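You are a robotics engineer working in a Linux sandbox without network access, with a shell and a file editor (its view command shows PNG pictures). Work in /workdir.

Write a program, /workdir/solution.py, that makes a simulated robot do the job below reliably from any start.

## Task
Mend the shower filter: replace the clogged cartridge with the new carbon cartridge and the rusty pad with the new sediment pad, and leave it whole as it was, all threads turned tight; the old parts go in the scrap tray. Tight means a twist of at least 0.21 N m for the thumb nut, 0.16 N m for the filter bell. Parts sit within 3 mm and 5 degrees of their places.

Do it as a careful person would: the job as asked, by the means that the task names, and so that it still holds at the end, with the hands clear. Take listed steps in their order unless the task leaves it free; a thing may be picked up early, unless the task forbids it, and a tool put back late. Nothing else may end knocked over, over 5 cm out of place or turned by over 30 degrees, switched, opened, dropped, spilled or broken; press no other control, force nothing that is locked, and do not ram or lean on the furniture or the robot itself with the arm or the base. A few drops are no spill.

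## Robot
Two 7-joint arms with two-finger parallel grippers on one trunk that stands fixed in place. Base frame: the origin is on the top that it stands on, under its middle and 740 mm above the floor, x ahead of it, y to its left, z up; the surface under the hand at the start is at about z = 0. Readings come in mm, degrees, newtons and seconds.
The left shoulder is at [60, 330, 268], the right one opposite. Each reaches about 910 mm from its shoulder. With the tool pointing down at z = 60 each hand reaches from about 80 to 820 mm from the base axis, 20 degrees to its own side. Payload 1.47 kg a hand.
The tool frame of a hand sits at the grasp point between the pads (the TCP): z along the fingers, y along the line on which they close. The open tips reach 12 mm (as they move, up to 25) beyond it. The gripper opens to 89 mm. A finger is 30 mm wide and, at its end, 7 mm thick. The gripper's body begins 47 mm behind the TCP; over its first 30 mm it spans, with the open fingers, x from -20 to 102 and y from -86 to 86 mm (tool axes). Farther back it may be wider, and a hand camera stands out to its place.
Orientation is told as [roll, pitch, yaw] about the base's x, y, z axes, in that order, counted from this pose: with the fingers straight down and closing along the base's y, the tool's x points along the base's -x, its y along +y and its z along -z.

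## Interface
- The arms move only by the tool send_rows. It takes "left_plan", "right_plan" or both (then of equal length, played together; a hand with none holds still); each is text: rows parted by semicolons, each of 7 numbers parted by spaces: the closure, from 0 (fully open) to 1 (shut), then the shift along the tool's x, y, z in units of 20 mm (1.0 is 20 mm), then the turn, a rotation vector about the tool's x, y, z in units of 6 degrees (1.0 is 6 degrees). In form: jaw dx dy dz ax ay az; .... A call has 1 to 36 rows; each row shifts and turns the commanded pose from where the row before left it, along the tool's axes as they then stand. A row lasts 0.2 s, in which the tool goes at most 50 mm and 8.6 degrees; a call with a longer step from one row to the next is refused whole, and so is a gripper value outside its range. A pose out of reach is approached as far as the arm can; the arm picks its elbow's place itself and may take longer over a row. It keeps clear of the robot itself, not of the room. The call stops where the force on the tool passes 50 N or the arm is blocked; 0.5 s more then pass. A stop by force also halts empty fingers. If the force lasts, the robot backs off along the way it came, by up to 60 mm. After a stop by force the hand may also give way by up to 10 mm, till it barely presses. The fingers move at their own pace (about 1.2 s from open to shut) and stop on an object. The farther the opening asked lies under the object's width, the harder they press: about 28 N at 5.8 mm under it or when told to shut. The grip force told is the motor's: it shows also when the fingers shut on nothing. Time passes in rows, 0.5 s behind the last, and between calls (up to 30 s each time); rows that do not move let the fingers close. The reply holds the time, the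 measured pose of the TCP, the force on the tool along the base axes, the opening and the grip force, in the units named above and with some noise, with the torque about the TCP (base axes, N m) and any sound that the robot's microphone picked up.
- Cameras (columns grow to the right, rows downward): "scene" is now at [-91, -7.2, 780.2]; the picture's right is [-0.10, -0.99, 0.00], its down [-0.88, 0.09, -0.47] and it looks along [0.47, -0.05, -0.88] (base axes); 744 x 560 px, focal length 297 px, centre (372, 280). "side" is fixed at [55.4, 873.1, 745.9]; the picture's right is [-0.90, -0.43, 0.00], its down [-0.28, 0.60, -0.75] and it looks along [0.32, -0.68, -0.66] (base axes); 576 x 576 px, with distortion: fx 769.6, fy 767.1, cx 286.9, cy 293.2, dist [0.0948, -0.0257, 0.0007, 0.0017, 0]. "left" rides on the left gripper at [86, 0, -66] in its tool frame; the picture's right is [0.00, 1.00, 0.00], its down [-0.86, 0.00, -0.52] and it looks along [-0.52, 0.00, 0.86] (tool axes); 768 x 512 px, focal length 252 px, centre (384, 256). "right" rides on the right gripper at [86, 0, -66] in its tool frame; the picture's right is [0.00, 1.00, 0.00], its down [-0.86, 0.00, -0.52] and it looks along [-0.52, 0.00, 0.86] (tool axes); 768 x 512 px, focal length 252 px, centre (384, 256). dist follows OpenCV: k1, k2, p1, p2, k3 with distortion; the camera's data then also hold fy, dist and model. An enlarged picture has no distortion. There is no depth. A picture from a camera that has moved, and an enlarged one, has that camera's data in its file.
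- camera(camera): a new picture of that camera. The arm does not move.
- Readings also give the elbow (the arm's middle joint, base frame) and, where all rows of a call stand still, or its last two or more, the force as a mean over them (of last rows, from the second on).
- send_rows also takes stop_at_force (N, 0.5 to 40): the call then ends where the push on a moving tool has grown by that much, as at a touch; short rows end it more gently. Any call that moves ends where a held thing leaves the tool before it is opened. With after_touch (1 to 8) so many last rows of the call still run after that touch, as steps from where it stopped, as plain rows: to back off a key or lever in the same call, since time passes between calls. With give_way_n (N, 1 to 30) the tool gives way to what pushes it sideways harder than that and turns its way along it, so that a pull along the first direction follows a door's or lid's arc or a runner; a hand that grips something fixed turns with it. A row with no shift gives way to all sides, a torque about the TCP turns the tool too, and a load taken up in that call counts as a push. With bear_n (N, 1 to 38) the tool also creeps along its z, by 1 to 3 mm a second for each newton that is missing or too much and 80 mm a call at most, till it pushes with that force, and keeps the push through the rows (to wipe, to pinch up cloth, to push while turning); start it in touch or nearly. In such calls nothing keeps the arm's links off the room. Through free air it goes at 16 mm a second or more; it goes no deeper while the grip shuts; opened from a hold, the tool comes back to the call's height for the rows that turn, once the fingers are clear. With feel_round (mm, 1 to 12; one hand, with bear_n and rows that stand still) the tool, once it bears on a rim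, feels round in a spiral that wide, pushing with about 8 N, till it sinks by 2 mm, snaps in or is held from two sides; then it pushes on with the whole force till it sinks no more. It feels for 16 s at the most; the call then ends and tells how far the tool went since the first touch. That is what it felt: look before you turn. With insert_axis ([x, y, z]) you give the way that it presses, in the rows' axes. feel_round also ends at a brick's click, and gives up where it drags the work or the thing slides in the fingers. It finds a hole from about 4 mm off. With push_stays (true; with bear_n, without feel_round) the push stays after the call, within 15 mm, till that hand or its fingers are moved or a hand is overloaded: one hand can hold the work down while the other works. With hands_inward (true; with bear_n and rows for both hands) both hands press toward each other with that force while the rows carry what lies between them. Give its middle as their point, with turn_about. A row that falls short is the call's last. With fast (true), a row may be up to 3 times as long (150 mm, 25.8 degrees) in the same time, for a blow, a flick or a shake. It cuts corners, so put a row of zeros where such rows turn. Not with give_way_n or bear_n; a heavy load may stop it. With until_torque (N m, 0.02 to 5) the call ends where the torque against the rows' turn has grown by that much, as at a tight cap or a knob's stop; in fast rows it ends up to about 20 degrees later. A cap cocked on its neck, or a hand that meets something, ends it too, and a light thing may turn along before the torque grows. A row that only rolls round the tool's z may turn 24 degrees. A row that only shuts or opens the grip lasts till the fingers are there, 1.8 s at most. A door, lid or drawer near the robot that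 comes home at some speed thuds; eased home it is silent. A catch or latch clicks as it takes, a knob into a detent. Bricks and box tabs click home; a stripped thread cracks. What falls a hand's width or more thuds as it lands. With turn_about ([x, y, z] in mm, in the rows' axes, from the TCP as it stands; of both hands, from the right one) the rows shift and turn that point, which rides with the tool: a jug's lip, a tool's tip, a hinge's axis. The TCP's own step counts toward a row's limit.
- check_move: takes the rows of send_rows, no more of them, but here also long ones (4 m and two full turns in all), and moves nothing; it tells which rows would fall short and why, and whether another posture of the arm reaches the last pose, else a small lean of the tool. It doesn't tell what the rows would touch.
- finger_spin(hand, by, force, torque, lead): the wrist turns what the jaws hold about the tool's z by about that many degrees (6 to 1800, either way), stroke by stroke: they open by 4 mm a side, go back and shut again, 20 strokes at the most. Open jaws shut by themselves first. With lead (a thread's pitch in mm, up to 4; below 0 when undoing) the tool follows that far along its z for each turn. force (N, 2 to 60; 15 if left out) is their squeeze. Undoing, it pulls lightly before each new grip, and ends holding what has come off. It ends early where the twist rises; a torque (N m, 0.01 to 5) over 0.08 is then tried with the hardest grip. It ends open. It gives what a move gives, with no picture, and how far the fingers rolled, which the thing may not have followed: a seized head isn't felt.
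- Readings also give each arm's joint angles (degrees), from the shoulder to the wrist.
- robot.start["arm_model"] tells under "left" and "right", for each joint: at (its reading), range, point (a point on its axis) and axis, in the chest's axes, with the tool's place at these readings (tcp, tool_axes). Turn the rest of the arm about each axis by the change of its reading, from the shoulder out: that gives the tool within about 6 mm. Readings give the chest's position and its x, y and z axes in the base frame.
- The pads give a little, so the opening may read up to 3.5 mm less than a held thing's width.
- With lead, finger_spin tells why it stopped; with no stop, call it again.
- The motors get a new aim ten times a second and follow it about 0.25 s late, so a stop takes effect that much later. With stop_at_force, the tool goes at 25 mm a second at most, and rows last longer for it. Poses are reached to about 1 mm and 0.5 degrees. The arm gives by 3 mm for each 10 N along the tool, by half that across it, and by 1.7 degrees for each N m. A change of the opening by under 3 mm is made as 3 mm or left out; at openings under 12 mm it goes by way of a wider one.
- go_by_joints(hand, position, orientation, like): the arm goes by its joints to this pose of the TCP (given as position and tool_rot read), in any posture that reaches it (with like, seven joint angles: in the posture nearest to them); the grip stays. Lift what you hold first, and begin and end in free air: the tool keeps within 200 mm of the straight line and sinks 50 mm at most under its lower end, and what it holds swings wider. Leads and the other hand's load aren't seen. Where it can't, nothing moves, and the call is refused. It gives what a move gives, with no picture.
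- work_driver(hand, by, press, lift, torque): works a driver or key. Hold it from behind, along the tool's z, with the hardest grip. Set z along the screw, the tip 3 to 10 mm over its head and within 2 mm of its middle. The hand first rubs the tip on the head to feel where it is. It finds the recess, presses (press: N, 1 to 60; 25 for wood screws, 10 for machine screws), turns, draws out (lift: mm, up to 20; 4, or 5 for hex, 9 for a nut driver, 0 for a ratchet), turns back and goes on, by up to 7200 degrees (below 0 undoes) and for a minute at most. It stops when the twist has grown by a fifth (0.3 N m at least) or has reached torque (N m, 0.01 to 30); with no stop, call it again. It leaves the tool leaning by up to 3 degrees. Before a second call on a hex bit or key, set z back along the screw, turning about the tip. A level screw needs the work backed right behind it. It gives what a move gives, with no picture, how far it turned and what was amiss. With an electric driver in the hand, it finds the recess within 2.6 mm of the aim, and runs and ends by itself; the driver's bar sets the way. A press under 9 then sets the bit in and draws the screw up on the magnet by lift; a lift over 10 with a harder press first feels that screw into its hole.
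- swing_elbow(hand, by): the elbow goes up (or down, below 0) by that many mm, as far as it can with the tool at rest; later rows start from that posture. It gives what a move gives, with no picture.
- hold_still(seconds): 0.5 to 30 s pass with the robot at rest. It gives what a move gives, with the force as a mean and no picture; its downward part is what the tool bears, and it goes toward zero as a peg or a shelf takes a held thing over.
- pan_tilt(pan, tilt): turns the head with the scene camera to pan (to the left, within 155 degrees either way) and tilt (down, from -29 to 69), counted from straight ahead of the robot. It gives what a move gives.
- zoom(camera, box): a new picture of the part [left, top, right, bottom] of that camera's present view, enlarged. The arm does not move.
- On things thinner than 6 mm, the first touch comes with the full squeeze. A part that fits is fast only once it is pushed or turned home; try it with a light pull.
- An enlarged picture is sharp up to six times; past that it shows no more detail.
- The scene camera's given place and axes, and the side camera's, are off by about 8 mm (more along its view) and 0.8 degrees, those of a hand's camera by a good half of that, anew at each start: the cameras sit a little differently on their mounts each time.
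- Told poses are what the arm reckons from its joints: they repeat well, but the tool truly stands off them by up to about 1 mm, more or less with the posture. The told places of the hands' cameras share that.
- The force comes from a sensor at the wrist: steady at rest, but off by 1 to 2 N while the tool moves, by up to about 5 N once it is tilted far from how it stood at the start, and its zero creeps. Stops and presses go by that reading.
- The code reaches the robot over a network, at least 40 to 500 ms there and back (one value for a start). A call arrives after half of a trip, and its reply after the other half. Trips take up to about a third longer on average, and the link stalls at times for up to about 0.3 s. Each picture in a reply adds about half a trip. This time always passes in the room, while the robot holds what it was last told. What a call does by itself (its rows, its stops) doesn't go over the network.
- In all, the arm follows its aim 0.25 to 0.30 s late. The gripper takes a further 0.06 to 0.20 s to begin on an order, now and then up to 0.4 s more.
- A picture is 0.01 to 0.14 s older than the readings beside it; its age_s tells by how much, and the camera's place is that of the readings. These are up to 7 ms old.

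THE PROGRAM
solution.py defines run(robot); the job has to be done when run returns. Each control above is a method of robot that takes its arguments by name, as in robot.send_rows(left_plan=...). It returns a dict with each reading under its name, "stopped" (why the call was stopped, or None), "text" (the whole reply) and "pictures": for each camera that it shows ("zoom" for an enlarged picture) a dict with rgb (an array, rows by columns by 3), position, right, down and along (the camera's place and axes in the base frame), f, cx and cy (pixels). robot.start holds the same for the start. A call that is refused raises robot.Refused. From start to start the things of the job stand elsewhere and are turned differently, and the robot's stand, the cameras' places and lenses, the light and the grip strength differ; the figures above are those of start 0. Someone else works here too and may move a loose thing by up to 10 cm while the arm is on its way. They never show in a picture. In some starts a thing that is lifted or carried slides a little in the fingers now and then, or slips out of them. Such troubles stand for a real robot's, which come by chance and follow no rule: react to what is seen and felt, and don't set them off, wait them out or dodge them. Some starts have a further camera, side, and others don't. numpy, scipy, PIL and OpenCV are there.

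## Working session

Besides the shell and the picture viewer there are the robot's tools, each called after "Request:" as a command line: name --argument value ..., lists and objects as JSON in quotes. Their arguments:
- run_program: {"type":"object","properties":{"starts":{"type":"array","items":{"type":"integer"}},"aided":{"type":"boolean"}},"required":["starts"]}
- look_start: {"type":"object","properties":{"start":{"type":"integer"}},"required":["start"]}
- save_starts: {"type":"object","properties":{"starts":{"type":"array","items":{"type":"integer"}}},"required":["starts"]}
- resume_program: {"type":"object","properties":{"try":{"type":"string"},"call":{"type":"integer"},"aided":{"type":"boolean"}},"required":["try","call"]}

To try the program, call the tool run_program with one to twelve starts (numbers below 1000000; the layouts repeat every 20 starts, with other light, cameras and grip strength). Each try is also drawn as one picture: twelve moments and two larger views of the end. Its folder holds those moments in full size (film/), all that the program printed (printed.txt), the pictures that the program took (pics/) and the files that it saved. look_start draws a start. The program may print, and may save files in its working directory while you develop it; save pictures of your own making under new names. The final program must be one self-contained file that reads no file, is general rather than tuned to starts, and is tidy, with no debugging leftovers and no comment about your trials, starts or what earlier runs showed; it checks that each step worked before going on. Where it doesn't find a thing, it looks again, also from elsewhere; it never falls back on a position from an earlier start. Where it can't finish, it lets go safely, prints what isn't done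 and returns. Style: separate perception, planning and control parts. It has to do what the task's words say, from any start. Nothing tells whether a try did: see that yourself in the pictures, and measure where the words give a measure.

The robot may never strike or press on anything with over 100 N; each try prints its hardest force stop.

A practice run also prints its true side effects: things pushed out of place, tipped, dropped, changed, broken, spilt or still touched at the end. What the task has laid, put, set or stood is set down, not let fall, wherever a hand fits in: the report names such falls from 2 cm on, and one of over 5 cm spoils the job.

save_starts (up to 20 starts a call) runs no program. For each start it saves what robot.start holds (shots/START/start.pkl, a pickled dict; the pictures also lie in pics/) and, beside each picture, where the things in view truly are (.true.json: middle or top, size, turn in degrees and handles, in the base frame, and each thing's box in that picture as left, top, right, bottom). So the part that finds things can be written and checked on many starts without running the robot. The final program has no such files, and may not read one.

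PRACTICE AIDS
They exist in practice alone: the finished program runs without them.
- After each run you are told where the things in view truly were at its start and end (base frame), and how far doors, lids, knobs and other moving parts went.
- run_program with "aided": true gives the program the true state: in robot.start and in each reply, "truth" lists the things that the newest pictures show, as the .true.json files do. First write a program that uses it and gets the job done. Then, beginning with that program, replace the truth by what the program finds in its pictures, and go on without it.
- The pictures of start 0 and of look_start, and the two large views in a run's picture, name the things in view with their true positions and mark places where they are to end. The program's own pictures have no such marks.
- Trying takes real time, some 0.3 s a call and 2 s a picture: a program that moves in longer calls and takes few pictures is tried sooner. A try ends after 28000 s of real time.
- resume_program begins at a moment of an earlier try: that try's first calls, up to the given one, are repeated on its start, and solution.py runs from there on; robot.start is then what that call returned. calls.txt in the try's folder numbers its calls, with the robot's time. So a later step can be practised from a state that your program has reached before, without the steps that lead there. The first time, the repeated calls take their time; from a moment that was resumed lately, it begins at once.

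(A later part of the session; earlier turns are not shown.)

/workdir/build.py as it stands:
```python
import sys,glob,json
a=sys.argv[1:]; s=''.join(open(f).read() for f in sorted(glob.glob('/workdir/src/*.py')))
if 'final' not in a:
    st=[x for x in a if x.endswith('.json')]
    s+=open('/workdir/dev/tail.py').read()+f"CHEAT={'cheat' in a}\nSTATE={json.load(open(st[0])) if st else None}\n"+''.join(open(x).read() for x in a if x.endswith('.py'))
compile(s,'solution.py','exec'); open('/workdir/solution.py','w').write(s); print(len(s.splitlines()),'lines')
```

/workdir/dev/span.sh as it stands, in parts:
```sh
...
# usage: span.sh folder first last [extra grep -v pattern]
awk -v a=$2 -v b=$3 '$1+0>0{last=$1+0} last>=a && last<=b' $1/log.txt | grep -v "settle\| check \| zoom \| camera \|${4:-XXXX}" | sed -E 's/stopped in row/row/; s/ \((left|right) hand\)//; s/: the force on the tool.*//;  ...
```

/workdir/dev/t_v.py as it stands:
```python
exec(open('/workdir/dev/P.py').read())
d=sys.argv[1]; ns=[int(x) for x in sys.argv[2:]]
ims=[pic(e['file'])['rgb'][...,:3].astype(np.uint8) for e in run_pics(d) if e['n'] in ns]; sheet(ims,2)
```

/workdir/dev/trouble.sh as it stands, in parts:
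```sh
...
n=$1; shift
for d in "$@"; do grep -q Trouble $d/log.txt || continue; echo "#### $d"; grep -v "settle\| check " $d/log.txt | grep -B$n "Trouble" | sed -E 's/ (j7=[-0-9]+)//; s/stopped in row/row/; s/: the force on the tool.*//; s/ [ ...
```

View /workdir/v/a.png

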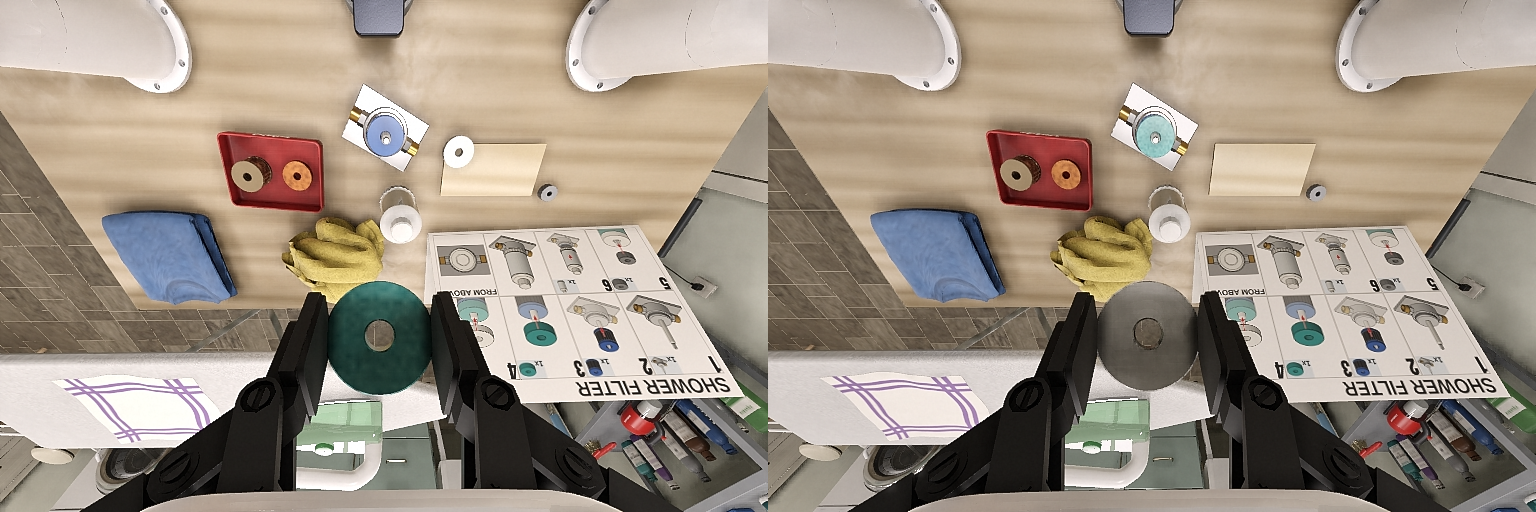

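```bash
cd /workdir; f(){ sed -n $2,$3p $1/log.txt | grep -v "settle\| zoom \| camera \| check \|PART \(new\|rusty\|clog\|thumb\)\|TRAY\|BOARD\|FINDHEAD" | sed -E 's/stopped in row/row/; s/ \((left|right) hand\)//; s/: the force on the tool.*//; s/ [0-9.]+s$//; s/fetch\///; s/ j7=[-0-9]+//; s/ t=[0-9.]+//; s/ freez.*col \[[^]]*\]//' | cut -c1-190; };  f runs/037_start178 783 900
```

```text
758 open r p=[275.8,98.4,185.6] r=[0.0,0.1,-140.5] F=[-0.9,-0.5,-0.8] Tz=0.01 w=50.0/0  
759 travel/move r p=[248.9,-269.3,185.4] r=[-0.3,-0.2,-174.8] F=[-0.8,-0.5,-0.6] Tz=0.0 w=50.0/0  
   PART filter bell ok sup 0.86 foot [247.8,-269.8,-0.6] err [-1.2,0.2,-1.1] Ttilt 0 Tyaw 143.0
767 feel_to r p=[248.7,-270.2,139.6] r=[-0.1,0.2,-173.1] F=[-0.8,-0.5,-0.6] Tz=0.01 w=50.0/0  
771 grip r p=[248.2,-269.4,139.5] r=[-0.2,0.2,-173.1] F=[-0.8,-0.6,-0.4] Tz=0.0 w=33.8/28  
772 rise/move r p=[249.0,-269.2,204.2] r=[-0.2,0.3,-173.1] F=[-0.9,-0.5,-0.8] Tz=0.0 w=22.0/0 STOP row 2: the held thing left the tool; the commanded pose is now the measured one 
PRINT Trouble: the filter bell left the fingers.
773 recover/get_clear/open r p=[249.0,-269.2,204.1] r=[-0.1,0.3,-173.1] F=[-0.8,-0.6,-0.9] Tz=0.0 w=43.9/0  
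774 recover/survey/open r p=[249.0,-269.2,204.0] r=[-0.1,0.3,-173.1] F=[-0.8,-0.6,-0.8] Tz=0.0 w=88.6/0  
776 recover/survey/visit/travel/move r p=[219.3,0.3,400.7] r=[0.1,-0.1,0.2] F=[-0.7,-0.2,-0.4] Tz=-0.01 w=88.6/0  
780 recover/survey/look r p=[219.8,0.3,399.3] r=[0.0,0.4,0.0] F=[-0.8,-0.4,-0.7] Tz=-0.01 w=88.6/0  
   PART filter bell ok sup 0.92 foot [250.6,-267.9,0.3] err [0.6,0.1,-0.2] Ttilt 0 Tyaw 144.0
787 recover/survey/visit/travel/move r p=[301.2,149.8,379.8] r=[-0.1,0.0,-56.6] F=[-0.9,-0.5,-0.5] Tz=0.0 w=88.9/0  
791 recover/survey/look r p=[300.4,149.8,380.4] r=[-0.2,-0.1,-56.6] F=[-0.9,-0.3,-0.6] Tz=0.0 w=88.6/0  
==== filter bell -> on the filter (call 792)
795 open r p=[300.3,149.3,380.3] r=[-0.1,0.1,-56.6] F=[-0.9,-0.5,-0.6] Tz=0.0 w=50.4/0  
796 travel/move r p=[250.3,-267.1,185.0] r=[0.1,0.1,-134.9] F=[-0.7,-0.3,-0.8] Tz=0.0 w=50.4/0  
   PART filter bell ok sup 0.88 foot [250.0,-268.1,-0.7] err [-0.0,-0.1,-1.2] Ttilt 0 Tyaw 144.0
804 feel_to r p=[249.3,-267.4,140.0] r=[0.0,0.0,-133.9] F=[-0.6,-0.3,-0.6] Tz=0.0 w=50.4/0  
806 grip r p=[250.5,-268.0,139.8] r=[0.0,0.1,-133.9] F=[-0.7,-0.2,-0.5] Tz=0.01 w=33.5/28  
807 rise/move r p=[250.5,-267.9,203.6] r=[-0.1,0.0,-133.9] F=[-0.6,-0.1,-1.6] Tz=0.0 w=33.5/28  
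809 deliver/carry/travel/move r p=[264.5,-76.0,204.2] r=[-0.1,-0.2,-107.7] F=[-0.5,-0.3,-0.8] Tz=0.0 w=22.3/0 STOP row 5: the held thing left the tool; the commanded pose is now the measured
PRINT Trouble: the filter bell left the fingers.
810 recover/get_clear/open r p=[264.4,-76.2,204.2] r=[-0.2,-0.1,-107.7] F=[-0.8,-0.3,-0.6] Tz=0.0 w=44.3/0  
811 recover/survey/open r p=[264.4,-76.2,204.2] r=[-0.2,-0.1,-107.7] F=[-0.8,-0.4,-0.6] Tz=0.0 w=88.9/0  
813 recover/survey/visit/travel/move r p=[220.2,0.9,399.9] r=[0.1,-0.1,-0.1] F=[-0.6,-0.3,-0.6] Tz=-0.01 w=88.9/0  
815 recover/survey/look r p=[220.0,-0.2,400.0] r=[0.1,-0.1,-0.3] F=[-0.7,-0.3,-0.7] Tz=0.0 w=88.9/0  
   PART filter bell NONE sup 0.16 foot [109.3,-265.0,7.1] err [-131.6,5.1,37.6] Ttilt 91 Tyaw 163.0
   TOPPLED filter bell NONE sup 0.24 mid [84.0,-281.3,54.4] axis [0.27,-0.9,-0.35] err [-146.0,-23.3,21.4] Ttilt 91 Tyaw 163.0
   PART filter bell NONE sup 0.13 foot [74.2,-360.5,3.9] err [-155.9,-102.6,36.4] Ttilt 91 Tyaw 163.0
   TOPPLED filter bell NONE sup 0.33 mid [66.0,-413.9,34.1] axis [1.0,-0.08,-0.0] err [-164.0,-155.9,1.1] Ttilt 91 Tyaw 163.0
   PART filter bell NONE sup 0.39 foot [278.3,63.4,6.3] err [48.2,340.2,36.1] Ttilt 91 Tyaw 163.0
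   TOPPLED filter bell NONE sup 0.47 mid [291.4,133.1,62.4] axis [-0.31,-0.73,0.61] err [61.4,391.1,29.4] Ttilt 91 Tyaw 163.0
   PART filter bell NONE sup 0.24 foot [507.7,423.8,6.7] err [276.8,665.9,37.3] Ttilt 91 Tyaw 163.0
   TOPPLED filter bell NONE sup 0.46 mid [540.3,378.1,52.2] axis [0.83,0.41,-0.39] err [310.3,636.1,19.2] Ttilt 91 Tyaw 163.0
   PART filter bell NONE sup 0.36 foot [265.0,78.9,40.8] err [32.3,340.0,73.2] Ttilt 91 Tyaw 163.0
   TOPPLED filter bell NONE sup 0.44 mid [299.4,115.5,71.9] axis [-0.38,-0.25,0.89] err [69.4,373.5,38.9] Ttilt 91 Tyaw 163.0
   PART filter bell NONE sup 0.14 foot [253.0,70.6,122.5] err [35.8,339.3,152.8] Ttilt 91 Tyaw 163.0
   TOPPLED filter bell NONE sup 0.49 mid [298.8,116.0,72.1] axis [-0.37,-0.26,0.89] err [68.8,374.0,39.1] Ttilt 91 Tyaw 163.0
   PART filter bell NONE sup 0.36 foot [214.2,-252.7,-32.9] err [-14.1,3.5,-0.5] Ttilt 91 Tyaw 163.0
   TOPPLED filter bell ok sup 0.83 mid [230.8,-259.0,31.0] axis [-0.3,-0.95,-0.01] err [0.8,-1.0,-2.0] Ttilt 91 Tyaw 163.0
==== filter bell -> on the filter (call 826)
832 open r p=[220.1,-0.4,400.1] r=[-0.1,-0.1,0.0] F=[-0.7,-0.3,-0.6] Tz=0.0 w=79.9/0  
833 travel/move r p=[235.7,-278.3,234.9] r=[-21.3,43.5,-122.4] F=[-0.4,-0.4,-0.6] Tz=-0.07 w=79.9/0  
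834 travel/feel_to r p=[236.6,-279.2,80.7] r=[-20.8,43.0,-122.0] F=[-0.6,-0.5,-0.7] Tz=-0.08 w=79.9/0  
   PART filter bell ok sup 0.68 foot [249.1,-194.0,33.3] err [-0.4,1.5,-0.9] Ttilt 91 Tyaw 163.0
847 feel_to r p=[225.5,-274.5,37.2] r=[-21.2,43.8,-122.3] F=[-0.5,-0.5,-0.9] Tz=-0.08 w=79.9/0  
851 grip r p=[225.6,-274.5,38.2] r=[-21.0,44.4,-122.2] F=[-0.7,-0.4,-0.5] Tz=-0.09 w=63.7/28  
852 rise/move r p=[225.3,-273.5,316.2] r=[-21.1,44.4,-122.2] F=[-0.6,-0.5,-2.1] Tz=-0.1 w=63.7/28  
```

```bash
cd /workdir; cp -r src src_037; timeout 560 python dev/t_all.py 'runs/037_start17[56]' 2>&1 | tail -12 | cut -c1-200; python build.py; python -c "import solution"
```

```text
59
037_start175 653 e/look_at/measure/zoom thumb nut ([0.3, -0.2, -2.1], 0.0) T0
037_start175 711 e/look_at/measure/zoom thumb nut ([0.8, -0.9, -6.0], 0.0) T0
1914 lines
```

```bash
cd /workdir; grep -A2 "^711 \|^653 " runs/037_start175/log.txt | cut -c1-200; python dev/t_v.py runs/037_start175 711 653
```

```text
653 zoom _on_edge/look_at/measure/zoom
   PART thumb nut ok sup 1.00 foot [321.3,269.8,-2.1] freez -1.8 freetilt 1.0 tilt 0.0 col [-0.09,0.15,-0.18] err [0.3,-0.2,-2.1] Ttilt 0 Tyaw 41.0 0.3s
654 _on_edge/feel_to t=984.0 l p=[314.3,262.4,30.8] r=[-0.3,44.9,-135.4] F=[-0.4,-0.4,0.3] Tz=0.01 j7=159 w=46.1/0  
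--
711 zoom deliver/release/look_at/measure/zoom
   PART thumb nut ok sup 1.00 foot [202.8,121.1,-6.0] freez -5.5 freetilt 5.9 tilt 0.0 col [-0.09,0.16,0.01] err [0.8,-0.9,-6.0] Ttilt 0 Tyaw -128.0 0.3s
712 deliver/release/rise/move t=1078.2 l p=[203.8,125.1,205.4] r=[0.2,54.7,75.1] F=[-0.1,-0.4,0.3] Tz=0.02 j7=-50 w=46.1/0  
```

Request:
run_program --starts '[179,180,181,182,183,184,185,186,187,192]' --aided true

```text
start 179: the program ran to its end; ended at 1059 s after 645 calls; force stops 1, the hardest at 50 N; side effects: none; picture: runs/038_start179/film.png
truly, at the start (base frame, mm): filter head middle [173.0, 15.0, 64.0], turned -129.0 degrees; new carbon cartridge middle [192.0, 276.0, 29.0], turned 10.0 degrees; mineral ring middle [173.0, 15.0, 96.0], turned -129.0 degrees; new sediment pad middle [173.0, 158.0, 14.0], turned -17.0 degrees; thumb nut middle [173.0, 15.0, 123.0], turned -129.0 degrees; filter bell middle [173.0, 15.0, 102.0], turned -129.0 degrees; clogged cartridge middle [173.0, 15.0, 67.0], turned -129.0 degrees; rusty pad middle [173.0, 15.0, 110.0], turned -129.0 degrees; scrap top [186.0, -168.0, 4.0], turned -90.0 degrees; yellow t-shirt middle [370.0, -96.0, 28.0], its own corners (two of the hem, then the upper outer ends) [[307.0, -78.0, 2.0], [336.0, -165.0, 2.0], [366.0, -192.0, 1.0], [326.0, -14.0, 1.0]], the middle of its top edge [470.0, -117.0, 2.0], 20% lying open; shower filter leaflet middle [392.0, 349.0, 133.0], turned -96.0 degrees; iron heat dial middle [720.0, -125.0, 218.0], turned to 0.0 degrees (shut 0.0, open 270.0); folded blue t-shirt middle [367.0, -425.0, 31.0], turned -89.0 degrees; iron middle [720.0, -140.0, 215.0], turned 90.0 degrees; folded blue t-shirt middle [377.0, -420.0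, 10.0], turned -91.0 degrees; spares board middle [194.0, 204.0, 4.0], turned -91.0 degrees
truly, at the end (base frame, mm): filter head middle [170.0, 15.0, 64.0], turned -135.0 degrees; new carbon cartridge middle [170.0, 15.0, 67.0], turned -33.0 degrees; mineral ring middle [170.0, 15.0, 96.0], turned -96.0 degrees; new sediment pad middle [170.0, 15.0, 110.0], turned -41.0 degrees; thumb nut middle [170.0, 15.0, 123.0], turned 112.0 degrees; filter bell middle [170.0, 15.0, 102.0], turned -162.0 degrees; clogged cartridge middle [185.0, -203.0, 25.0], turned -173.0 degrees; rusty pad middle [185.0, -133.0, 10.0], turned -132.0 degrees; scrap top [186.0, -168.0, 4.0], turned -90.0 degrees; yellow t-shirt middle [370.0, -96.0, 28.0], its own corners (two of the hem, then the upper outer ends) [[307.0, -78.0, 2.0], [336.0, -165.0, 2.0], [366.0, -192.0, 1.0], [326.0, -14.0, 1.0]], the middle of its top edge [470.0, -117.0, 2.0], 20% lying open; scrap tray middle [186.0, -168.0, 15.0], turned -90.0 degrees; spares board middle [194.0, 204.0, 4.0], turned -91.0 degrees
truly, parts that move: iron heat dial turns from 0 (shut) to 270 (open) degrees: 0 at the start, 0 to 0 on the way, 0 at the end
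The filter is mended and the old parts are in the scrap tray.

start 180: the program ran to its end; ended at 931 s after 612 calls; force stops 0; side effects: none; picture: runs/038_start180/film.png
truly, at the start (base frame, mm): filter head middle [205.0, 23.0, 64.0], turned -45.0 degrees; new carbon cartridge middle [231.0, 245.0, 27.0], turned -54.0 degrees; mineral ring middle [205.0, 23.0, 96.0], turned -45.0 degrees; new sediment pad middle [322.0, 256.0, 14.0], turned 78.0 degrees; thumb nut middle [205.0, 23.0, 123.0], turned -45.0 degrees; filter bell middle [205.0, 23.0, 102.0], turned -45.0 degrees; clogged cartridge middle [205.0, 23.0, 67.0], turned -45.0 degrees; rusty pad middle [205.0, 23.0, 110.0], turned -45.0 degrees; scrap top [285.0, -145.0, 4.0], turned -90.0 degrees; spares board middle [294.0, 211.0, 4.0], turned -77.0 degrees; yellow t-shirt middle [470.0, -46.0, 28.0], its own corners (two of the hem, then the upper outer ends) [[407.0, -28.0, 2.0], [436.0, -115.0, 2.0], [466.0, -142.0, 1.0], [426.0, 36.0, 1.0]], the middle of its top edge [570.0, -67.0, 2.0], 20% lying open; scrap tray middle [285.0, -145.0, 15.0], turned -90.0 degrees; shower filter leaflet middle [509.0, 392.0, 133.0], turned -93.0 degrees; folded blue t-shirt middle [467.0, -375.0, 31.0], turned -89.0 degrees; folded blue t-shirt middle [477.0, -371.0, 10.0], turned -91.0 degrees
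truly, at the end (base frame, mm): filter head middle [202.0, 26.0, 64.0], turned -47.0 degrees; new carbon cartridge middle [202.0, 26.0, 67.0], turned -97.0 degrees; mineral ring middle [202.0, 26.0, 96.0], turned -28.0 degrees; new sediment pad middle [202.0, 26.0, 110.0], turned 34.0 degrees; thumb nut middle [202.0, 26.0, 123.0], turned -48.0 degrees; filter bell middle [202.0, 26.0, 102.0], turned -33.0 degrees; clogged cartridge middle [284.0, -112.0, 25.0], turned -86.0 degrees; rusty pad middle [284.0, -180.0, 10.0], turned -86.0 degrees; scrap top [285.0, -145.0, 4.0], turned -90.0 degrees; scrap tray middle [285.0, -145.0, 15.0], turned -90.0 degrees
The filter is mended and the old parts are in the scrap tray.

start 181: the program ran to its end; ended at 993 s after 641 calls; force stops 0; side effects: none; picture: runs/038_start181/film.png
truly, at the start (base frame, mm): filter head middle [191.0, 174.0, 64.0], turned -110.0 degrees; new carbon cartridge middle [238.0, 472.0, 29.0], turned 54.0 degrees; mineral ring middle [191.0, 174.0, 96.0], turned -110.0 degrees; new sediment pad middle [259.0, 381.0, 14.0], turned 51.0 degrees; thumb nut middle [191.0, 174.0, 123.0], turned -110.0 degrees; filter bell middle [191.0, 174.0, 102.0], turned -110.0 degrees; clogged cartridge middle [191.0, 174.0, 67.0], turned -110.0 degrees; rusty pad middle [191.0, 174.0, 110.0], turned -110.0 degrees; scrap top [276.0, 1.0, 4.0], turned -92.0 degrees; shower filter leaflet middle [491.0, 556.0, 133.0], turned -93.0 degrees; spares board middle [269.0, 406.0, 4.0], turned -86.0 degrees; scrap tray middle [276.0, 1.0, 15.0], turned -92.0 degrees; yellow t-shirt middle [470.0, 104.0, 28.0], its own corners (two of the hem, then the upper outer ends) [[407.0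, 122.0, 2.0], [436.0, 35.0, 2.0], [466.0, 8.0, 1.0], [426.0, 186.0, 1.0]], the middle of its top edge [570.0, 83.0, 2.0], 20% lying open
truly, at the end (base frame, mm): filter head middle [189.0, 179.0, 64.0], turned -87.0 degrees; new carbon cartridge middle [189.0, 178.0, 67.0], turned -26.0 degrees; mineral ring middle [189.0, 179.0, 96.0], turned -49.0 degrees; new sediment pad middle [189.0, 179.0, 110.0], turned -10.0 degrees; thumb nut middle [189.0, 179.0, 123.0], turned -146.0 degrees; filter bell middle [189.0, 179.0, 102.0], turned -94.0 degrees; clogged cartridge middle [276.0, 35.0, 25.0], turned -148.0 degrees; rusty pad middle [275.0, -34.0, 10.0], turned -110.0 degrees; scrap top [276.0, 1.0, 4.0], turned -92.0 degrees; scrap tray middle [276.0, 1.0, 15.0], turned -92.0 degrees
Trouble: the mineral ring left the fingers.
The filter is mended and the old parts are in the scrap tray.

start 182: the program ran to its end; ended at 965 s after 633 calls; force stops 0; side effects: none; picture: runs/038_start182/film.png
truly, at the start (base frame, mm): filter head middle [171.0, -7.0, 64.0], turned -84.0 degrees; new carbon cartridge middle [188.0, 243.0, 26.0], turned -21.0 degrees; mineral ring middle [171.0, -7.0, 96.0], turned -84.0 degrees; new sediment pad middle [283.0, 197.0, 14.0], turned 128.0 degrees; thumb nut middle [171.0, -7.0, 123.0], turned -84.0 degrees; filter bell middle [171.0, -7.0, 102.0], turned -84.0 degrees; clogged cartridge middle [171.0, -7.0, 67.0], turned -84.0 degrees; rusty pad middle [171.0, -7.0, 110.0], turned -84.0 degrees; scrap top [232.0, -168.0, 4.0], turned -90.0 degrees; shower filter leaflet middle [455.0, 247.0, 133.0], turned -90.0 degrees; yellow t-shirt middle [420.0, -96.0, 28.0], its own corners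 (two of the hem, then the upper outer ends) [[357.0, -78.0, 2.0], [386.0, -165.0, 2.0], [416.0, -192.0, 1.0], [376.0, -14.0, 1.0]], the middle of its top edge [520.0, -117.0, 2.0], 20% lying open; spares board middle [245.0, 209.0, 4.0], turned -94.0 degrees; scrap tray middle [232.0, -168.0, 15.0], turned -90.0 degrees; folded blue t-shirt middle [417.0, -425.0, 31.0], turned -89.0 degrees; folded blue t-shirt middle [427.0, -420.0, 10.0], turned -91.0 degrees; iron heat dial middle [770.0, -125.0, 218.0], turned to 0.0 degrees (shut 0.0, open 270.0)
truly, at the end (base frame, mm): filter head middle [170.0, -2.0, 64.0], turned -51.0 degrees; new carbon cartridge middle [171.0, -2.0, 67.0], turned -90.0 degrees; mineral ring middle [171.0, -2.0, 96.0], turned -108.0 degrees; new sediment pad middle [170.0, -2.0, 110.0], turned 84.0 degrees; thumb nut middle [170.0, -2.0, 123.0], turned 150.0 degrees; filter bell middle [170.0, -2.0, 102.0], turned -87.0 degrees; clogged cartridge middle [231.0, -203.0, 25.0], turned -38.0 degrees; rusty pad middle [231.0, -134.0, 10.0], turned -20.0 degrees; scrap top [232.0, -168.0, 4.0], turned -90.0 degrees; scrap tray middle [232.0, -168.0, 15.0], turned -90.0 degrees; yellow t-shirt middle [420.0, -96.0, 28.0], its own corners (two of the hem, then the upper outer ends) [[357.0, -78.0, 2.0], [386.0, -165.0, 2.0], [416.0, -192.0, 1.0], [376.0, -14.0, 1.0]], the middle of its top edge [520.0, -117.0, 2.0], 20% lying open; spares board middle [245.0, 209.0, 4.0], turned -94.0 degrees
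truly, parts that move: iron heat dial turns from 0 (shut) to 270 (open) degrees: 0 at the start, 0 to 0 on the way, 0 at the end
Trouble: the mineral ring is not where it was expected.
The filter is mended and the old parts are in the scrap tray.

start 183: the program ran to its end; ended at 1039 s after 873 calls; force stops 0; side effects: none; picture: runs/038_start183/film.png
truly, at the start (base frame, mm): filter head middle [214.0, 71.0, 64.0], turned -71.0 degrees; new carbon cartridge middle [231.0, 350.0, 26.0], turned -110.0 degrees; mineral ring middle [214.0, 71.0, 96.0], turned -71.0 degrees; new sediment pad middle [311.0, 275.0, 14.0], turned -57.0 degrees; filter bell middle [214.0, 71.0, 102.0], turned -71.0 degrees; clogged cartridge middle [214.0, 71.0, 67.0], turned -71.0 degrees; rusty pad middle [214.0, 71.0, 110.0], turned -71.0 degrees; scrap top [285.0, -95.0, 4.0], turned -90.0 degrees; shower filter leaflet middle [467.0, 351.0, 133.0], turned -91.0 degrees; yellow t-shirt middle [470.0, 4.0, 28.0], its own corners (two of the hem, then the upper outer ends) [[407.0, 22.0, 2.0], [436.0, -65.0, 2.0], [466.0, -92.0, 1.0], [426.0, 86.0, 1.0]], the middle of its top edge [570.0, -17.0, 2.0], 20% lying open; spares board middle [290.0, 291.0, 4.0], turned -92.0 degrees; iron heat dial middle [820.0, -25.0, 218.0], turned to 0.0 degrees (shut 0.0, open 270.0); scrap tray middle [285.0, -95.0, 15.0], turned -90.0 degrees; iron middle [820.0, -40.0, 215.0], turned 90.0 degrees; folded blue t-shirt middle [467.0, -325.0, 31.0], turned -89.0 degrees
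truly, at the end (base frame, mm): filter head middle [211.0, 77.0, 64.0], turned -53.0 degrees; new carbon cartridge middle [211.0, 76.0, 67.0], turned -152.0 degrees; mineral ring middle [211.0, 77.0, 96.0], turned -50.0 degrees; new sediment pad middle [211.0, 76.0, 110.0], turned -60.0 degrees; thumb nut middle [211.0, 77.0, 123.0], turned 107.0 degrees; filter bell middle [211.0, 77.0, 102.0], turned -8.0 degrees; clogged cartridge middle [286.0, -62.0, 25.0], turned -74.0 degrees; rusty pad middle [286.0, -132.0, 10.0], turned -53.0 degrees; scrap top [285.0, -95.0, 4.0], turned -90.0 degrees; scrap tray middle [285.0, -95.0, 15.0], turned -90.0 degrees; yellow t-shirt middle [470.0, 4.0, 28.0], its own corners (two of the hem, then the upper outer ends) [[407.0, 22.0, 2.0], [436.0, -65.0, 2.0], [466.0, -92.0, 1.0], [426.0, 86.0, 1.0]], the middle of its top edge [570.0, -17.0, 2.0], 20% lying open
truly, parts that move: iron heat dial turns from 0 (shut) to 270 (open) degrees: 0 at the start, 0 to 0 on the way, 0 at the end
Trouble: the rusty pad is not where it was expected.
Trouble: the arm fell short.
Trouble: the new carbon cartridge cannot be made out.
The filter is mended and the old parts are in the scrap tray.

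start 184: the program ran to its end; ended at 945 s after 622 calls; force stops 0; side effects: none; picture: runs/038_start184/film.png
truly, at the start (base frame, mm): filter head middle [145.0, -22.0, 64.0], turned -72.0 degrees; new carbon cartridge middle [250.0, 227.0, 26.0], turned -108.0 degrees; mineral ring middle [145.0, -22.0, 96.0], turned -72.0 degrees; new sediment pad middle [174.0, 147.0, 14.0], turned -97.0 degrees; thumb nut middle [145.0, -22.0, 123.0], turned -72.0 degrees; filter bell middle [145.0, -22.0, 102.0], turned -72.0 degrees; clogged cartridge middle [145.0, -22.0, 67.0], turned -72.0 degrees; rusty pad middle [145.0, -22.0, 110.0], turned -72.0 degrees; scrap top [201.0, -207.0, 4.0], turned -92.0 degrees; iron heat dial middle [720.0, -125.0, 218.0], turned to 0.0 degrees (shut 0.0, open 270.0); iron middle [720.0, -140.0, 215.0], turned 90.0 degrees; folded blue t-shirt middle [367.0, -425.0, 31.0], turned -89.0 degrees; folded blue t-shirt middle [377.0, -421.0, 10.0], turned -91.0 degrees; creased napkin middle [718.0, -548.0, 140.0], its own corners [[874.0, -708.0, 140.0], [868.0, -405.0, 141.0], [581.0, -399.0, 141.0], [587.0, -702.0, 140.0]], 100% lying open; ironing board middle [720.0, -450.0, -301.0], turned 90.0 degrees; yellow t-shirt middle [370.0, -96.0, 28.0], its own corners (two of the hem, then the upper outer ends) [[307.0, -78.0, 2.0], [336.0, -165.0, 2.0], [366.0, -192.0, 1.0], [326.0, -14.0, 1.0]], the middle of its top edge [470.0, -117.0, 2.0], 20% lying open
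truly, at the end (base frame, mm): filter head middle [142.0, -23.0, 64.0], turned -1.0 degrees; new carbon cartridge middle [142.0, -22.0, 67.0], turned -74.0 degrees; mineral ring middle [143.0, -23.0, 96.0], turned -28.0 degrees; new sediment pad middle [142.0, -22.0, 110.0], turned -123.0 degrees; thumb nut middle [142.0, -23.0, 123.0], turned 109.0 degrees; filter bell middle [142.0, -23.0, 102.0], turned -45.0 degrees; clogged cartridge middle [201.0, -242.0, 25.0], turned 24.0 degrees; rusty pad middle [203.0, -173.0, 10.0], turned 43.0 degrees; scrap top [201.0, -208.0, 4.0], turned -92.0 degrees; yellow t-shirt middle [370.0, -96.0, 28.0], its own corners (two of the hem, then the upper outer ends) [[307.0, -78.0, 2.0], [336.0, -165.0, 2.0], [366.0, -192.0, 1.0], [326.0, -14.0, 1.0]], the middle of its top edge [470.0, -117.0, 2.0], 20% lying open; spares board middle [195.0, 185.0, 4.0], turned -86.0 degrees; scrap tray middle [201.0, -208.0, 15.0], turned -92.0 degrees
truly, parts that move: iron heat dial turns from 0 (shut) to 270 (open) degrees: 0 at the start, 0 to 0 on the way, 0 at the end
Trouble: the place on the filter is not where it was.
The filter is mended and the old parts are in the scrap tray.

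start 185: the program ran to its end; ended at 999 s after 606 calls; force stops 1, the hardest at 50 N; side effects: none; picture: runs/038_start185/film.png
truly, at the start (base frame, mm): filter head middle [251.0, 65.0, 64.0], turned -114.0 degrees; new carbon cartridge middle [232.0, 337.0, 26.0], turned -101.0 degrees; mineral ring middle [251.0, 65.0, 96.0], turned -114.0 degrees; new sediment pad middle [238.0, 215.0, 14.0], turned 119.0 degrees; thumb nut middle [251.0, 65.0, 123.0], turned -114.0 degrees; filter bell middle [251.0, 65.0, 102.0], turned -114.0 degrees; clogged cartridge middle [251.0, 65.0, 67.0], turned -114.0 degrees; rusty pad middle [251.0, 65.0, 110.0], turned -114.0 degrees; scrap top [282.0, -156.0, 4.0], turned -86.0 degrees; shower filter leaflet middle [515.0, 311.0, 133.0], turned -92.0 degrees; spares board middle [284.0, 260.0, 4.0], turned -97.0 degrees; yellow t-shirt middle [470.0, -46.0, 28.0], its own corners (two of the hem, then the upper outer ends) [[407.0, -28.0, 2.0], [436.0, -115.0, 2.0], [466.0, -142.0, 1.0], [426.0, 36.0, 1.0]], the middle of its top edge [570.0, -67.0, 2.0], 20% lying open; scrap tray middle [282.0, -156.0, 15.0], turned -86.0 degrees; folded blue t-shirt middle [467.0, -375.0, 31.0], turned -89.0 degrees
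truly, at the end (base frame, mm): filter head middle [245.0, 69.0, 64.0], turned -65.0 degrees; new carbon cartridge middle [246.0, 69.0, 67.0], turned 118.0 degrees; mineral ring middle [245.0, 69.0, 96.0], turned -62.0 degrees; new sediment pad middle [246.0, 70.0, 110.0], turned 98.0 degrees; thumb nut middle [245.0, 69.0, 123.0], turned 85.0 degrees; filter bell middle [245.0, 69.0, 102.0], turned -99.0 degrees; clogged cartridge middle [281.0, -122.0, 25.0], turned -84.0 degrees; rusty pad middle [284.0, -191.0, 10.0], turned -125.0 degrees; scrap top [282.0, -156.0, 4.0], turned -86.0 degrees; scrap tray middle [282.0, -156.0, 15.0], turned -86.0 degrees
truly, parts that move: iron heat dial turns from 0 (shut) to 270 (open) degrees: 0 at the start, 0 to 0 on the way, 0 at the end
Trouble: the place on the filter is not where it was.
The filter is mended and the old parts are in the scrap tray.

start 186: the program ran to its end; ended at 1024 s after 601 calls; force stops 0; side effects: none; picture: runs/038_start186/film.png
truly, at the start (base frame, mm): filter head middle [227.0, 20.0, 64.0], turned -76.0 degrees; new carbon cartridge middle [285.0, 270.0, 29.0], turned -166.0 degrees; mineral ring middle [227.0, 20.0, 96.0], turned -76.0 degrees; new sediment pad middle [315.0, 184.0, 14.0], turned 147.0 degrees; thumb nut middle [227.0, 20.0, 123.0], turned -76.0 degrees; filter bell middle [227.0, 20.0, 102.0], turned -76.0 degrees; clogged cartridge middle [227.0, 20.0, 67.0], turned -76.0 degrees; rusty pad middle [227.0, 20.0, 110.0], turned -76.0 degrees; scrap top [280.0, -193.0, 4.0], turned -74.0 degrees; shower filter leaflet middle [484.0, 327.0, 133.0], turned -94.0 degrees; spares board middle [295.0, 192.0, 4.0], turned -86.0 degrees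; scrap tray middle [280.0, -193.0, 15.0], turned -74.0 degrees; yellow t-shirt middle [470.0, -96.0, 28.0], its own corners (two of the hem, then the upper outer ends) [[407.0, -78.0, 2.0], [436.0, -165.0, 2.0], [466.0, -192.0, 1.0], [426.0, -14.0, 1.0]], the middle of its top edge [570.0, -117.0, 2.0], 20% lying open; folded blue t-shirt middle [467.0, -425.0, 31.0], turned -89.0 degrees; folded blue t-shirt middle [477.0, -421.0, 10.0], turned -91.0 degrees
truly, at the end (base frame, mm): filter head middle [227.0, 23.0, 64.0], turned -73.0 degrees; new carbon cartridge middle [227.0, 23.0, 67.0], turned 154.0 degrees; mineral ring middle [227.0, 22.0, 96.0], turned -68.0 degrees; new sediment pad middle [227.0, 22.0, 110.0], turned 115.0 degrees; thumb nut middle [227.0, 23.0, 123.0], turned -131.0 degrees; filter bell middle [227.0, 23.0, 102.0], turned -33.0 degrees; clogged cartridge middle [271.0, -161.0, 25.0], turned -91.0 degrees; rusty pad middle [290.0, -227.0, 10.0], turned -70.0 degrees; scrap top [280.0, -193.0, 4.0], turned -74.0 degrees; scrap tray middle [280.0, -193.0, 15.0], turned -74.0 degrees; spares board middle [295.0, 192.0, 4.0], turned -86.0 degrees
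The filter is mended and the old parts are in the scrap tray.

start 187: the program ran to its end; ended at 981 s after 778 calls; force stops 0; side effects: none; picture: runs/038_start187/film.png
truly, at the start (base frame, mm): filter head middle [107.0, -114.0, 64.0], turned -107.0 degrees; new carbon cartridge middle [136.0, 194.0, 26.0], turned 69.0 degrees; mineral ring middle [107.0, -114.0, 96.0], turned -107.0 degrees; new sediment pad middle [154.0, 110.0, 14.0], turned -123.0 degrees; thumb nut middle [107.0, -114.0, 123.0], turned -107.0 degrees; filter bell middle [107.0, -114.0, 102.0], turned -107.0 degrees; clogged cartridge middle [107.0, -114.0, 67.0], turned -107.0 degrees; rusty pad middle [107.0, -114.0, 110.0], turned -107.0 degrees; scrap top [187.0, -307.0, 4.0], turned -95.0 degrees; iron heat dial middle [720.0, -225.0, 218.0], turned to 0.0 degrees (shut 0.0, open 270.0); iron middle [720.0, -240.0, 215.0], turned 90.0 degrees; yellow t-shirt middle [370.0, -196.0, 28.0], its own corners (two of the hem, then the upper outer ends) [[307.0, -178.0, 2.0], [336.0, -265.0, 2.0], [366.0, -292.0, 1.0], [326.0, -114.0, 1.0]], the middle of its top edge [470.0, -217.0, 2.0], 20% lying open; ironing board middle [720.0, -550.0, -301.0], turned 90.0 degrees; creased napkin middle [718.0, -648.0, 140.0], its own corners [[874.0, -808.0, 140.0], [868.0, -505.0, 141.0], [581.0, -499.0, 141.0], [587.0, -802.0, 140.0]], 100% lying open; folded blue t-shirt middle [367.0, -525.0, 31.0], turned -89.0 degrees; folded blue t-shirt middle [377.0, -521.0, 10.0], turned -91.0 degrees
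truly, at the end (base frame, mm): filter head middle [107.0, -114.0, 64.0], turned -105.0 degrees; new carbon cartridge middle [107.0, -114.0, 67.0], turned -12.0 degrees; mineral ring middle [107.0, -114.0, 96.0], turned 48.0 degrees; new sediment pad middle [107.0, -114.0, 110.0], turned -126.0 degrees; thumb nut middle [107.0, -114.0, 123.0], turned 5.0 degrees; filter bell middle [107.0, -114.0, 102.0], turned -26.0 degrees; clogged cartridge middle [205.0, -330.0, 25.0], turned -27.0 degrees; rusty pad middle [191.0, -264.0, 10.0], turned -88.0 degrees; scrap top [187.0, -307.0, 4.0], turned -95.0 degrees; spares board middle [196.0, 140.0, 4.0], turned -91.0 degrees; shower filter leaflet middle [393.0, 263.0, 133.0], turned -82.0 degrees; yellow t-shirt middle [370.0, -196.0, 28.0], its own corners (two of the hem, then the upper outer ends) [[307.0, -178.0, 2.0], [336.0, -265.0, 2.0], [366.0, -292.0, 1.0], [326.0, -114.0, 1.0]], the middle of its top edge [470.0, -217.0, 2.0], 20% lying open
truly, parts that move: iron heat dial turns from 0 (shut) to 270 (open) degrees: 0 at the start, 0 to 0 on the way, 0 at the end
Trouble: the arm fell short.
The filter is mended and the old parts are in the scrap tray.

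start 192: the program ran to its end; ended at 1086 s after 659 calls; force stops 0; side effects: none; picture: runs/038_start192/film.png
truly, at the start (base frame, mm): filter head middle [161.0, -35.0, 64.0], turned -76.0 degrees; new carbon cartridge middle [167.0, 240.0, 27.0], turned 35.0 degrees; mineral ring middle [161.0, -35.0, 96.0], turned -76.0 degrees; new sediment pad middle [213.0, 104.0, 14.0], turned -130.0 degrees; thumb nut middle [161.0, -35.0, 123.0], turned -76.0 degrees; filter bell middle [161.0, -35.0, 102.0], turned -76.0 degrees; clogged cartridge middle [161.0, -35.0, 67.0], turned -76.0 degrees; rusty pad middle [161.0, -35.0, 110.0], turned -76.0 degrees; scrap top [184.0, -208.0, 4.0], turned -98.0 degrees; iron heat dial middle [720.0, -175.0, 218.0], turned to 0.0 degrees (shut 0.0, open 270.0); iron middle [720.0, -190.0, 215.0], turned 90.0 degrees; ironing board middle [720.0, -500.0, -301.0], turned 90.0 degrees; creased napkin middle [718.0, -598.0, 140.0], its own corners [[874.0, -758.0, 140.0], [868.0, -455.0, 141.0], [581.0, -449.0, 141.0], [587.0, -752.0, 140.0]], 100% lying open; yellow t-shirt middle [370.0, -146.0, 28.0], its own corners (two of the hem, then the upper outer ends) [[307.0, -128.0, 2.0], [336.0, -215.0, 2.0], [366.0, -242.0, 1.0], [326.0, -64.0, 1.0]], the middle of its top edge [470.0, -167.0, 2.0], 20% lying open; folded blue t-shirt middle [367.0, -475.0, 31.0], turned -89.0 degrees; folded blue t-shirt middle [377.0, -471.0, 10.0], turned -91.0 degrees
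truly, at the end (base frame, mm): filter head middle [157.0, -26.0, 64.0], turned -10.0 degrees; new carbon cartridge middle [157.0, -25.0, 67.0], turned -3.0 degrees; mineral ring middle [157.0, -26.0, 96.0], turned 29.0 degrees; new sediment pad middle [157.0, -25.0, 110.0], turned -131.0 degrees; thumb nut middle [157.0, -26.0, 123.0], turned 168.0 degrees; filter bell middle [157.0, -26.0, 102.0], turned -164.0 degrees; clogged cartridge middle [188.0, -174.0, 25.0], turned -73.0 degrees; rusty pad middle [179.0, -244.0, 10.0], turned -14.0 degrees; scrap top [184.0, -208.0, 4.0], turned -98.0 degrees; spares board middle [189.0, 146.0, 4.0], turned -88.0 degrees; yellow t-shirt middle [370.0, -146.0, 28.0], its own corners (two of the hem, then the upper outer ends) [[307.0, -128.0, 2.0], [336.0, -215.0, 2.0], [366.0, -242.0, 1.0], [326.0, -64.0, 1.0]], the middle of its top edge [470.0, -167.0, 2.0], 20% lying open; folded blue t-shirt middle [367.0, -475.0, 31.0], turned -89.0 degrees; scrap tray middle [184.0, -208.0, 15.0], turned -98.0 degrees
truly, parts that move: iron heat dial turns from 0 (shut) to 270 (open) degrees: 0 at the start, 0 to 0 on the way, 0 at the end; pink mailer front wall turns from 90 (shut) to 0 (open) degrees: 0 at the start, 0 to 0 on the way, 0 at the end; pink mailer right front ear turns from 90 (shut) to 0 (open) degrees: -0 at the start, -0 to -0 on the way, -0 at the end; pink mailer left front ear turns from 90 (shut) to 0 (open) degrees: -0 at the start, -0 to -0 on the way, -0 at the end
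Trouble: the rusty pad is not where it was expected.
Trouble: something is under the mineral ring.
The filter is mended and the old parts are in the scrap tray.
```

```bash
cd /workdir; cat dev/yaw.py | head -20; for s in 181 182 184 185 192 179; do echo "$s: $(awk '/^====/{printf " | %s:", $3} /HEAD/{for(i=1;i<=NF;i++) if($i=="Tyaw") printf " %s",$(i+1)}' runs/038_start$s/log.txt)"; done; grep -h -B3 -A2 "50 N\|passed" runs/038_start179/log.txt runs/038_start185/log.txt | cut -c1-260
```

```text
import sys,json,glob
for d in sys.argv[1:]:
    m=json.load(open(d+'/meta.json')); out=[]; last=None
    for e in m:
        T=e['truth'].get('filter head')
        if T:
            k=(T['centre'][0],T['centre'][1],T['yaw'])
            if last is None or abs(k[2]-last[2])>=2 or abs(k[0]-last[0])+abs(k[1]-last[1])>=3: out.append(f"{e['n']}[{len(e['stack'])}]:{k[0]:.0f},{k[1]:.0f},{k[2]:.0f}"); last=k
    print(d[-8:],' '.join(out))
181:  -110.0 -110.0 | bell: | nut: | pad: | ring: -88.0 | ring: | cartridge: | carbon: -88.0 | ring: -88.0 | sediment: -88.0 | nut: -88.0 | bell: -86.0 -87.0
182:  -84.0 -84.0 | bell: | nut: | pad: | ring: -44.0 | ring: | cartridge: | carbon: -44.0 | ring: -44.0 | sediment: -44.0 | nut: -44.0 | bell: -45.0 -51.0
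184:  -72.0 -72.0 | bell: | nut: | pad: | ring: | cartridge: | carbon: 5.0 | ring: 5.0 | sediment: 5.0 | nut: 5.0 5.0 | nut: 5.0 | bell: 4.0 -1.0
185:  -114.0 -114.0 | bell: | nut: | pad: | ring: | cartridge: | carbon: -64.0 | ring: -64.0 -64.0 | ring: -64.0 | sediment: -64.0 | nut: -64.0 | bell: -65.0 -65.0
192:  -76.0 -76.0 | bell: | nut: | pad: -9.0 | pad: | ring: -9.0 | ring: | cartridge: | carbon: -9.0 | ring: -9.0 | sediment: -9.0 | nut: -9.0 | bell: -9.0 -10.0
179:  -129.0 -129.0 | bell: | nut: | pad: | ring: | cartridge: | carbon: -132.0 | ring: -132.0 | sediment: -132.0 | nut: -132.0 | bell: -133.0 -135.0
143 fetch/unscrew/roll_to/settle t=211.0 l p=[170.3,13.5,143.6] r=[0.4,0.0,-29.8] F=[0.3,0.2,-0.1] Tz=-0.01 j7=-139 w=45.5/0  
144 fetch/unscrew/roll_to/settle t=212.3 l p=[171.2,14.4,143.8] r=[-0.1,-0.3,-30.3] F=[0.3,0.1,-0.2] Tz=0.0 j7=-140 w=45.5/0  
145 fetch/unscrew/grip t=213.9 l p=[171.1,14.2,143.8] r=[-0.1,-0.3,-30.3] F=[0.2,-0.1,0.0] Tz=0.05 j7=-140 w=29.6/28  
146 fetch/unscrew/press_and_roll/roll t=217.5 l p=[171.5,13.9,143.5] r=[0.1,-0.3,-5.7] F=[-3.2,-0.6,0.2] Tz=0.06 j7=-117 w=28.9/28 STOP stopped in row 14 (left hand): the force on the tool passed its limit at 50 N (the readings are from after the stop); the co
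147 fetch/unscrew/spin/roll t=220.8 l p=[169.4,13.0,144.2] r=[0.1,-0.1,-135.6] F=[2.0,-2.2,3.9] Tz=-0.01 j7=96 w=28.1/26  
148 fetch/unscrew/pulls_free t=221.8 l p=[169.0,13.5,144.4] r=[0.3,-0.2,-135.4] F=[1.1,-3.5,1.7] Tz=0.02 j7=96 w=27.6/26  
--
126 fetch/unscrew/roll_to/roll t=179.3 l p=[250.0,65.4,143.3] r=[-0.1,0.1,-10.1] F=[-0.3,0.4,0.0] Tz=-0.01 j7=-136 w=46.1/0  
127 fetch/unscrew/roll_to/settle t=180.5 l p=[249.1,64.8,143.6] r=[-0.1,0.1,-9.8] F=[-0.4,0.3,0.0] Tz=0.0 j7=-135 w=46.1/0  
128 fetch/unscrew/grip t=182.1 l p=[249.3,64.9,143.6] r=[0.0,-0.1,-9.7] F=[-0.2,0.8,-0.3] Tz=0.09 j7=-135 w=28.8/27  
129 fetch/unscrew/press_and_roll/roll t=184.5 l p=[251.3,64.6,143.6] r=[0.4,-0.7,3.2] F=[2.0,-0.9,0.1] Tz=-0.15 j7=-122 w=29.3/28 STOP stopped in row 9 (left hand): the force on the tool passed its limit at 50 N (the readings are from after the stop); the comm
130 fetch/unscrew/spin/roll t=187.7 l p=[246.4,61.0,143.0] r=[1.5,-0.4,-126.5] F=[2.4,-5.4,2.6] Tz=-0.04 j7=90 w=28.1/25  
131 fetch/unscrew/pulls_free t=188.8 l p=[247.1,61.0,143.0] r=[1.3,-0.6,-126.4] F=[2.4,-5.5,-0.1] Tz=-0.05 j7=90 w=28.1/25  
```

```bash
cd /workdir; python dev/yaw.py runs/038_start1{79,81,82,83,84,85,92}; for s in 182 184 185; do echo == $s; grep "unscrew" runs/038_start$s/log.txt | grep -v "settle\|open\|check\|roll_to" | sed -E 's/ t=[0-9.]+//; s/fetch\/unscrew\///; s/ j7=[-0-9]+//; s/STOP stopped in row ([0-9]+).*/STOP \1/' | awk '/press_and/{n++} n>=1 && c<(n*4) && d[n]++<4' | cut -c1-130; done
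```

```text
start179 10[5]:173,15,-129 116[4]:170,15,-130 221[3]:169,15,-132 634[5]:170,15,-135
start181 11[5]:191,174,-110 226[3]:189,178,-88 559[3]:188,179,-86
start182 9[5]:171,-7,-84 210[3]:170,1,-44 624[5]:170,-2,-51
start183 11[5]:214,71,-71 222[3]:210,78,-50 784[3]:211,77,-52
start184 10[5]:145,-22,-72 222[3]:140,-22,5 614[5]:142,-23,-1
start185 8[5]:251,65,-114 210[3]:246,70,-64
start192 8[5]:161,-35,-76 219[3]:157,-26,-9
== 182
68 press_and_roll/roll l p=[170.9,-7.1,176.6] r=[-0.1,0.2,15.8] F=[-0.6,-0.1,8.0] Tz=-0.04 w=33.6/27  
69 spin/roll l p=[170.2,-7.6,178.2] r=[0.1,-0.2,-114.2] F=[0.5,-2.9,4.4] Tz=-0.05 w=33.6/27  
70 pulls_free l p=[170.1,-7.1,178.4] r=[0.2,-0.3,-114.2] F=[1.2,-4.0,0.9] Tz=-0.03 w=33.6/28  
71 pulls_free l p=[170.3,-7.4,178.2] r=[0.1,-0.2,-114.1] F=[0.9,-3.6,-1.1] Tz=0.04 w=33.6/27 STOP 4
133 press_and_roll/roll l p=[171.6,-7.5,142.7] r=[0.1,-0.3,14.7] F=[0.4,0.1,6.6] Tz=-0.03 w=29.3/28  
134 spin/roll l p=[171.1,-7.8,142.9] r=[0.3,-0.2,-114.9] F=[1.0,-1.5,5.5] Tz=-0.03 w=28.8/27  
135 pulls_free l p=[171.1,-7.8,142.9] r=[0.2,-0.1,-114.8] F=[0.4,-3.9,0.6] Tz=0.02 w=28.8/28  
136 pulls_free l p=[169.2,-6.0,143.0] r=[0.2,0.0,-114.8] F=[-2.5,-0.5,0.0] Tz=0.01 w=28.8/28 STOP 5
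== 184
79 press_and_roll/roll l p=[145.0,-22.2,176.0] r=[0.2,-0.2,6.4] F=[1.4,1.3,8.3] Tz=-0.05 w=33.6/27  
80 spin/roll l p=[144.6,-22.1,177.5] r=[0.1,-0.1,-123.1] F=[0.0,-3.8,2.8] Tz=-0.04 w=33.6/27  
81 pulls_free l p=[144.6,-22.1,177.5] r=[0.1,-0.1,-123.1] F=[-0.2,-2.9,1.8] Tz=0.0 w=33.6/28  
82 pulls_free l p=[144.6,-22.0,177.6] r=[0.1,-0.1,-123.1] F=[0.4,-3.4,-0.7] Tz=0.0 w=33.6/27 STOP 4
140 press_and_roll/roll l p=[145.8,-22.0,141.9] r=[0.2,0.1,9.6] F=[-1.0,1.5,7.0] Tz=-0.11 w=27.6/26  
141 spin/roll l p=[144.4,-23.1,142.7] r=[-0.2,0.0,-120.3] F=[-0.5,-3.0,3.6] Tz=-0.03 w=27.6/26  
142 pulls_free l p=[144.3,-23.0,142.7] r=[-0.3,0.0,-120.2] F=[0.9,-3.7,2.5] Tz=-0.02 w=27.6/25  
143 pulls_free l p=[143.9,-20.1,142.7] r=[-0.2,0.2,-120.1] F=[0.7,-0.1,-3.0] Tz=0.02 w=27.6/25  
== 185
65 press_and_roll/roll l p=[250.7,64.8,176.5] r=[-0.2,-0.2,34.6] F=[0.6,1.2,8.3] Tz=-0.04 w=34.1/28  
66 spin/roll l p=[251.0,65.0,177.7] r=[-0.3,0.1,-95.3] F=[2.1,0.0,3.3] Tz=-0.04 w=34.1/28  
67 pulls_free l p=[251.0,65.1,177.7] r=[-0.3,0.0,-95.3] F=[0.7,-2.5,1.7] Tz=0.0 w=34.1/28  
68 pulls_free l p=[249.7,65.7,177.8] r=[-0.3,0.1,-95.4] F=[-0.2,-0.1,0.1] Tz=0.0 w=34.1/28 STOP 4
129 press_and_roll/roll l p=[251.3,64.6,143.6] r=[0.4,-0.7,3.2] F=[2.0,-0.9,0.1] Tz=-0.15 w=29.3/28 STOP 9
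130 spin/roll l p=[246.4,61.0,143.0] r=[1.5,-0.4,-126.5] F=[2.4,-5.4,2.6] Tz=-0.04 w=28.1/25  
131 pulls_free l p=[247.1,61.0,143.0] r=[1.3,-0.6,-126.4] F=[2.4,-5.5,-0.1] Tz=-0.05 w=28.1/25  
132 pulls_free l p=[245.6,64.6,142.6] r=[0.6,-0.7,-126.3] F=[1.4,1.2,-0.3] Tz=0.0 w=28.1/26 STOP 5
```

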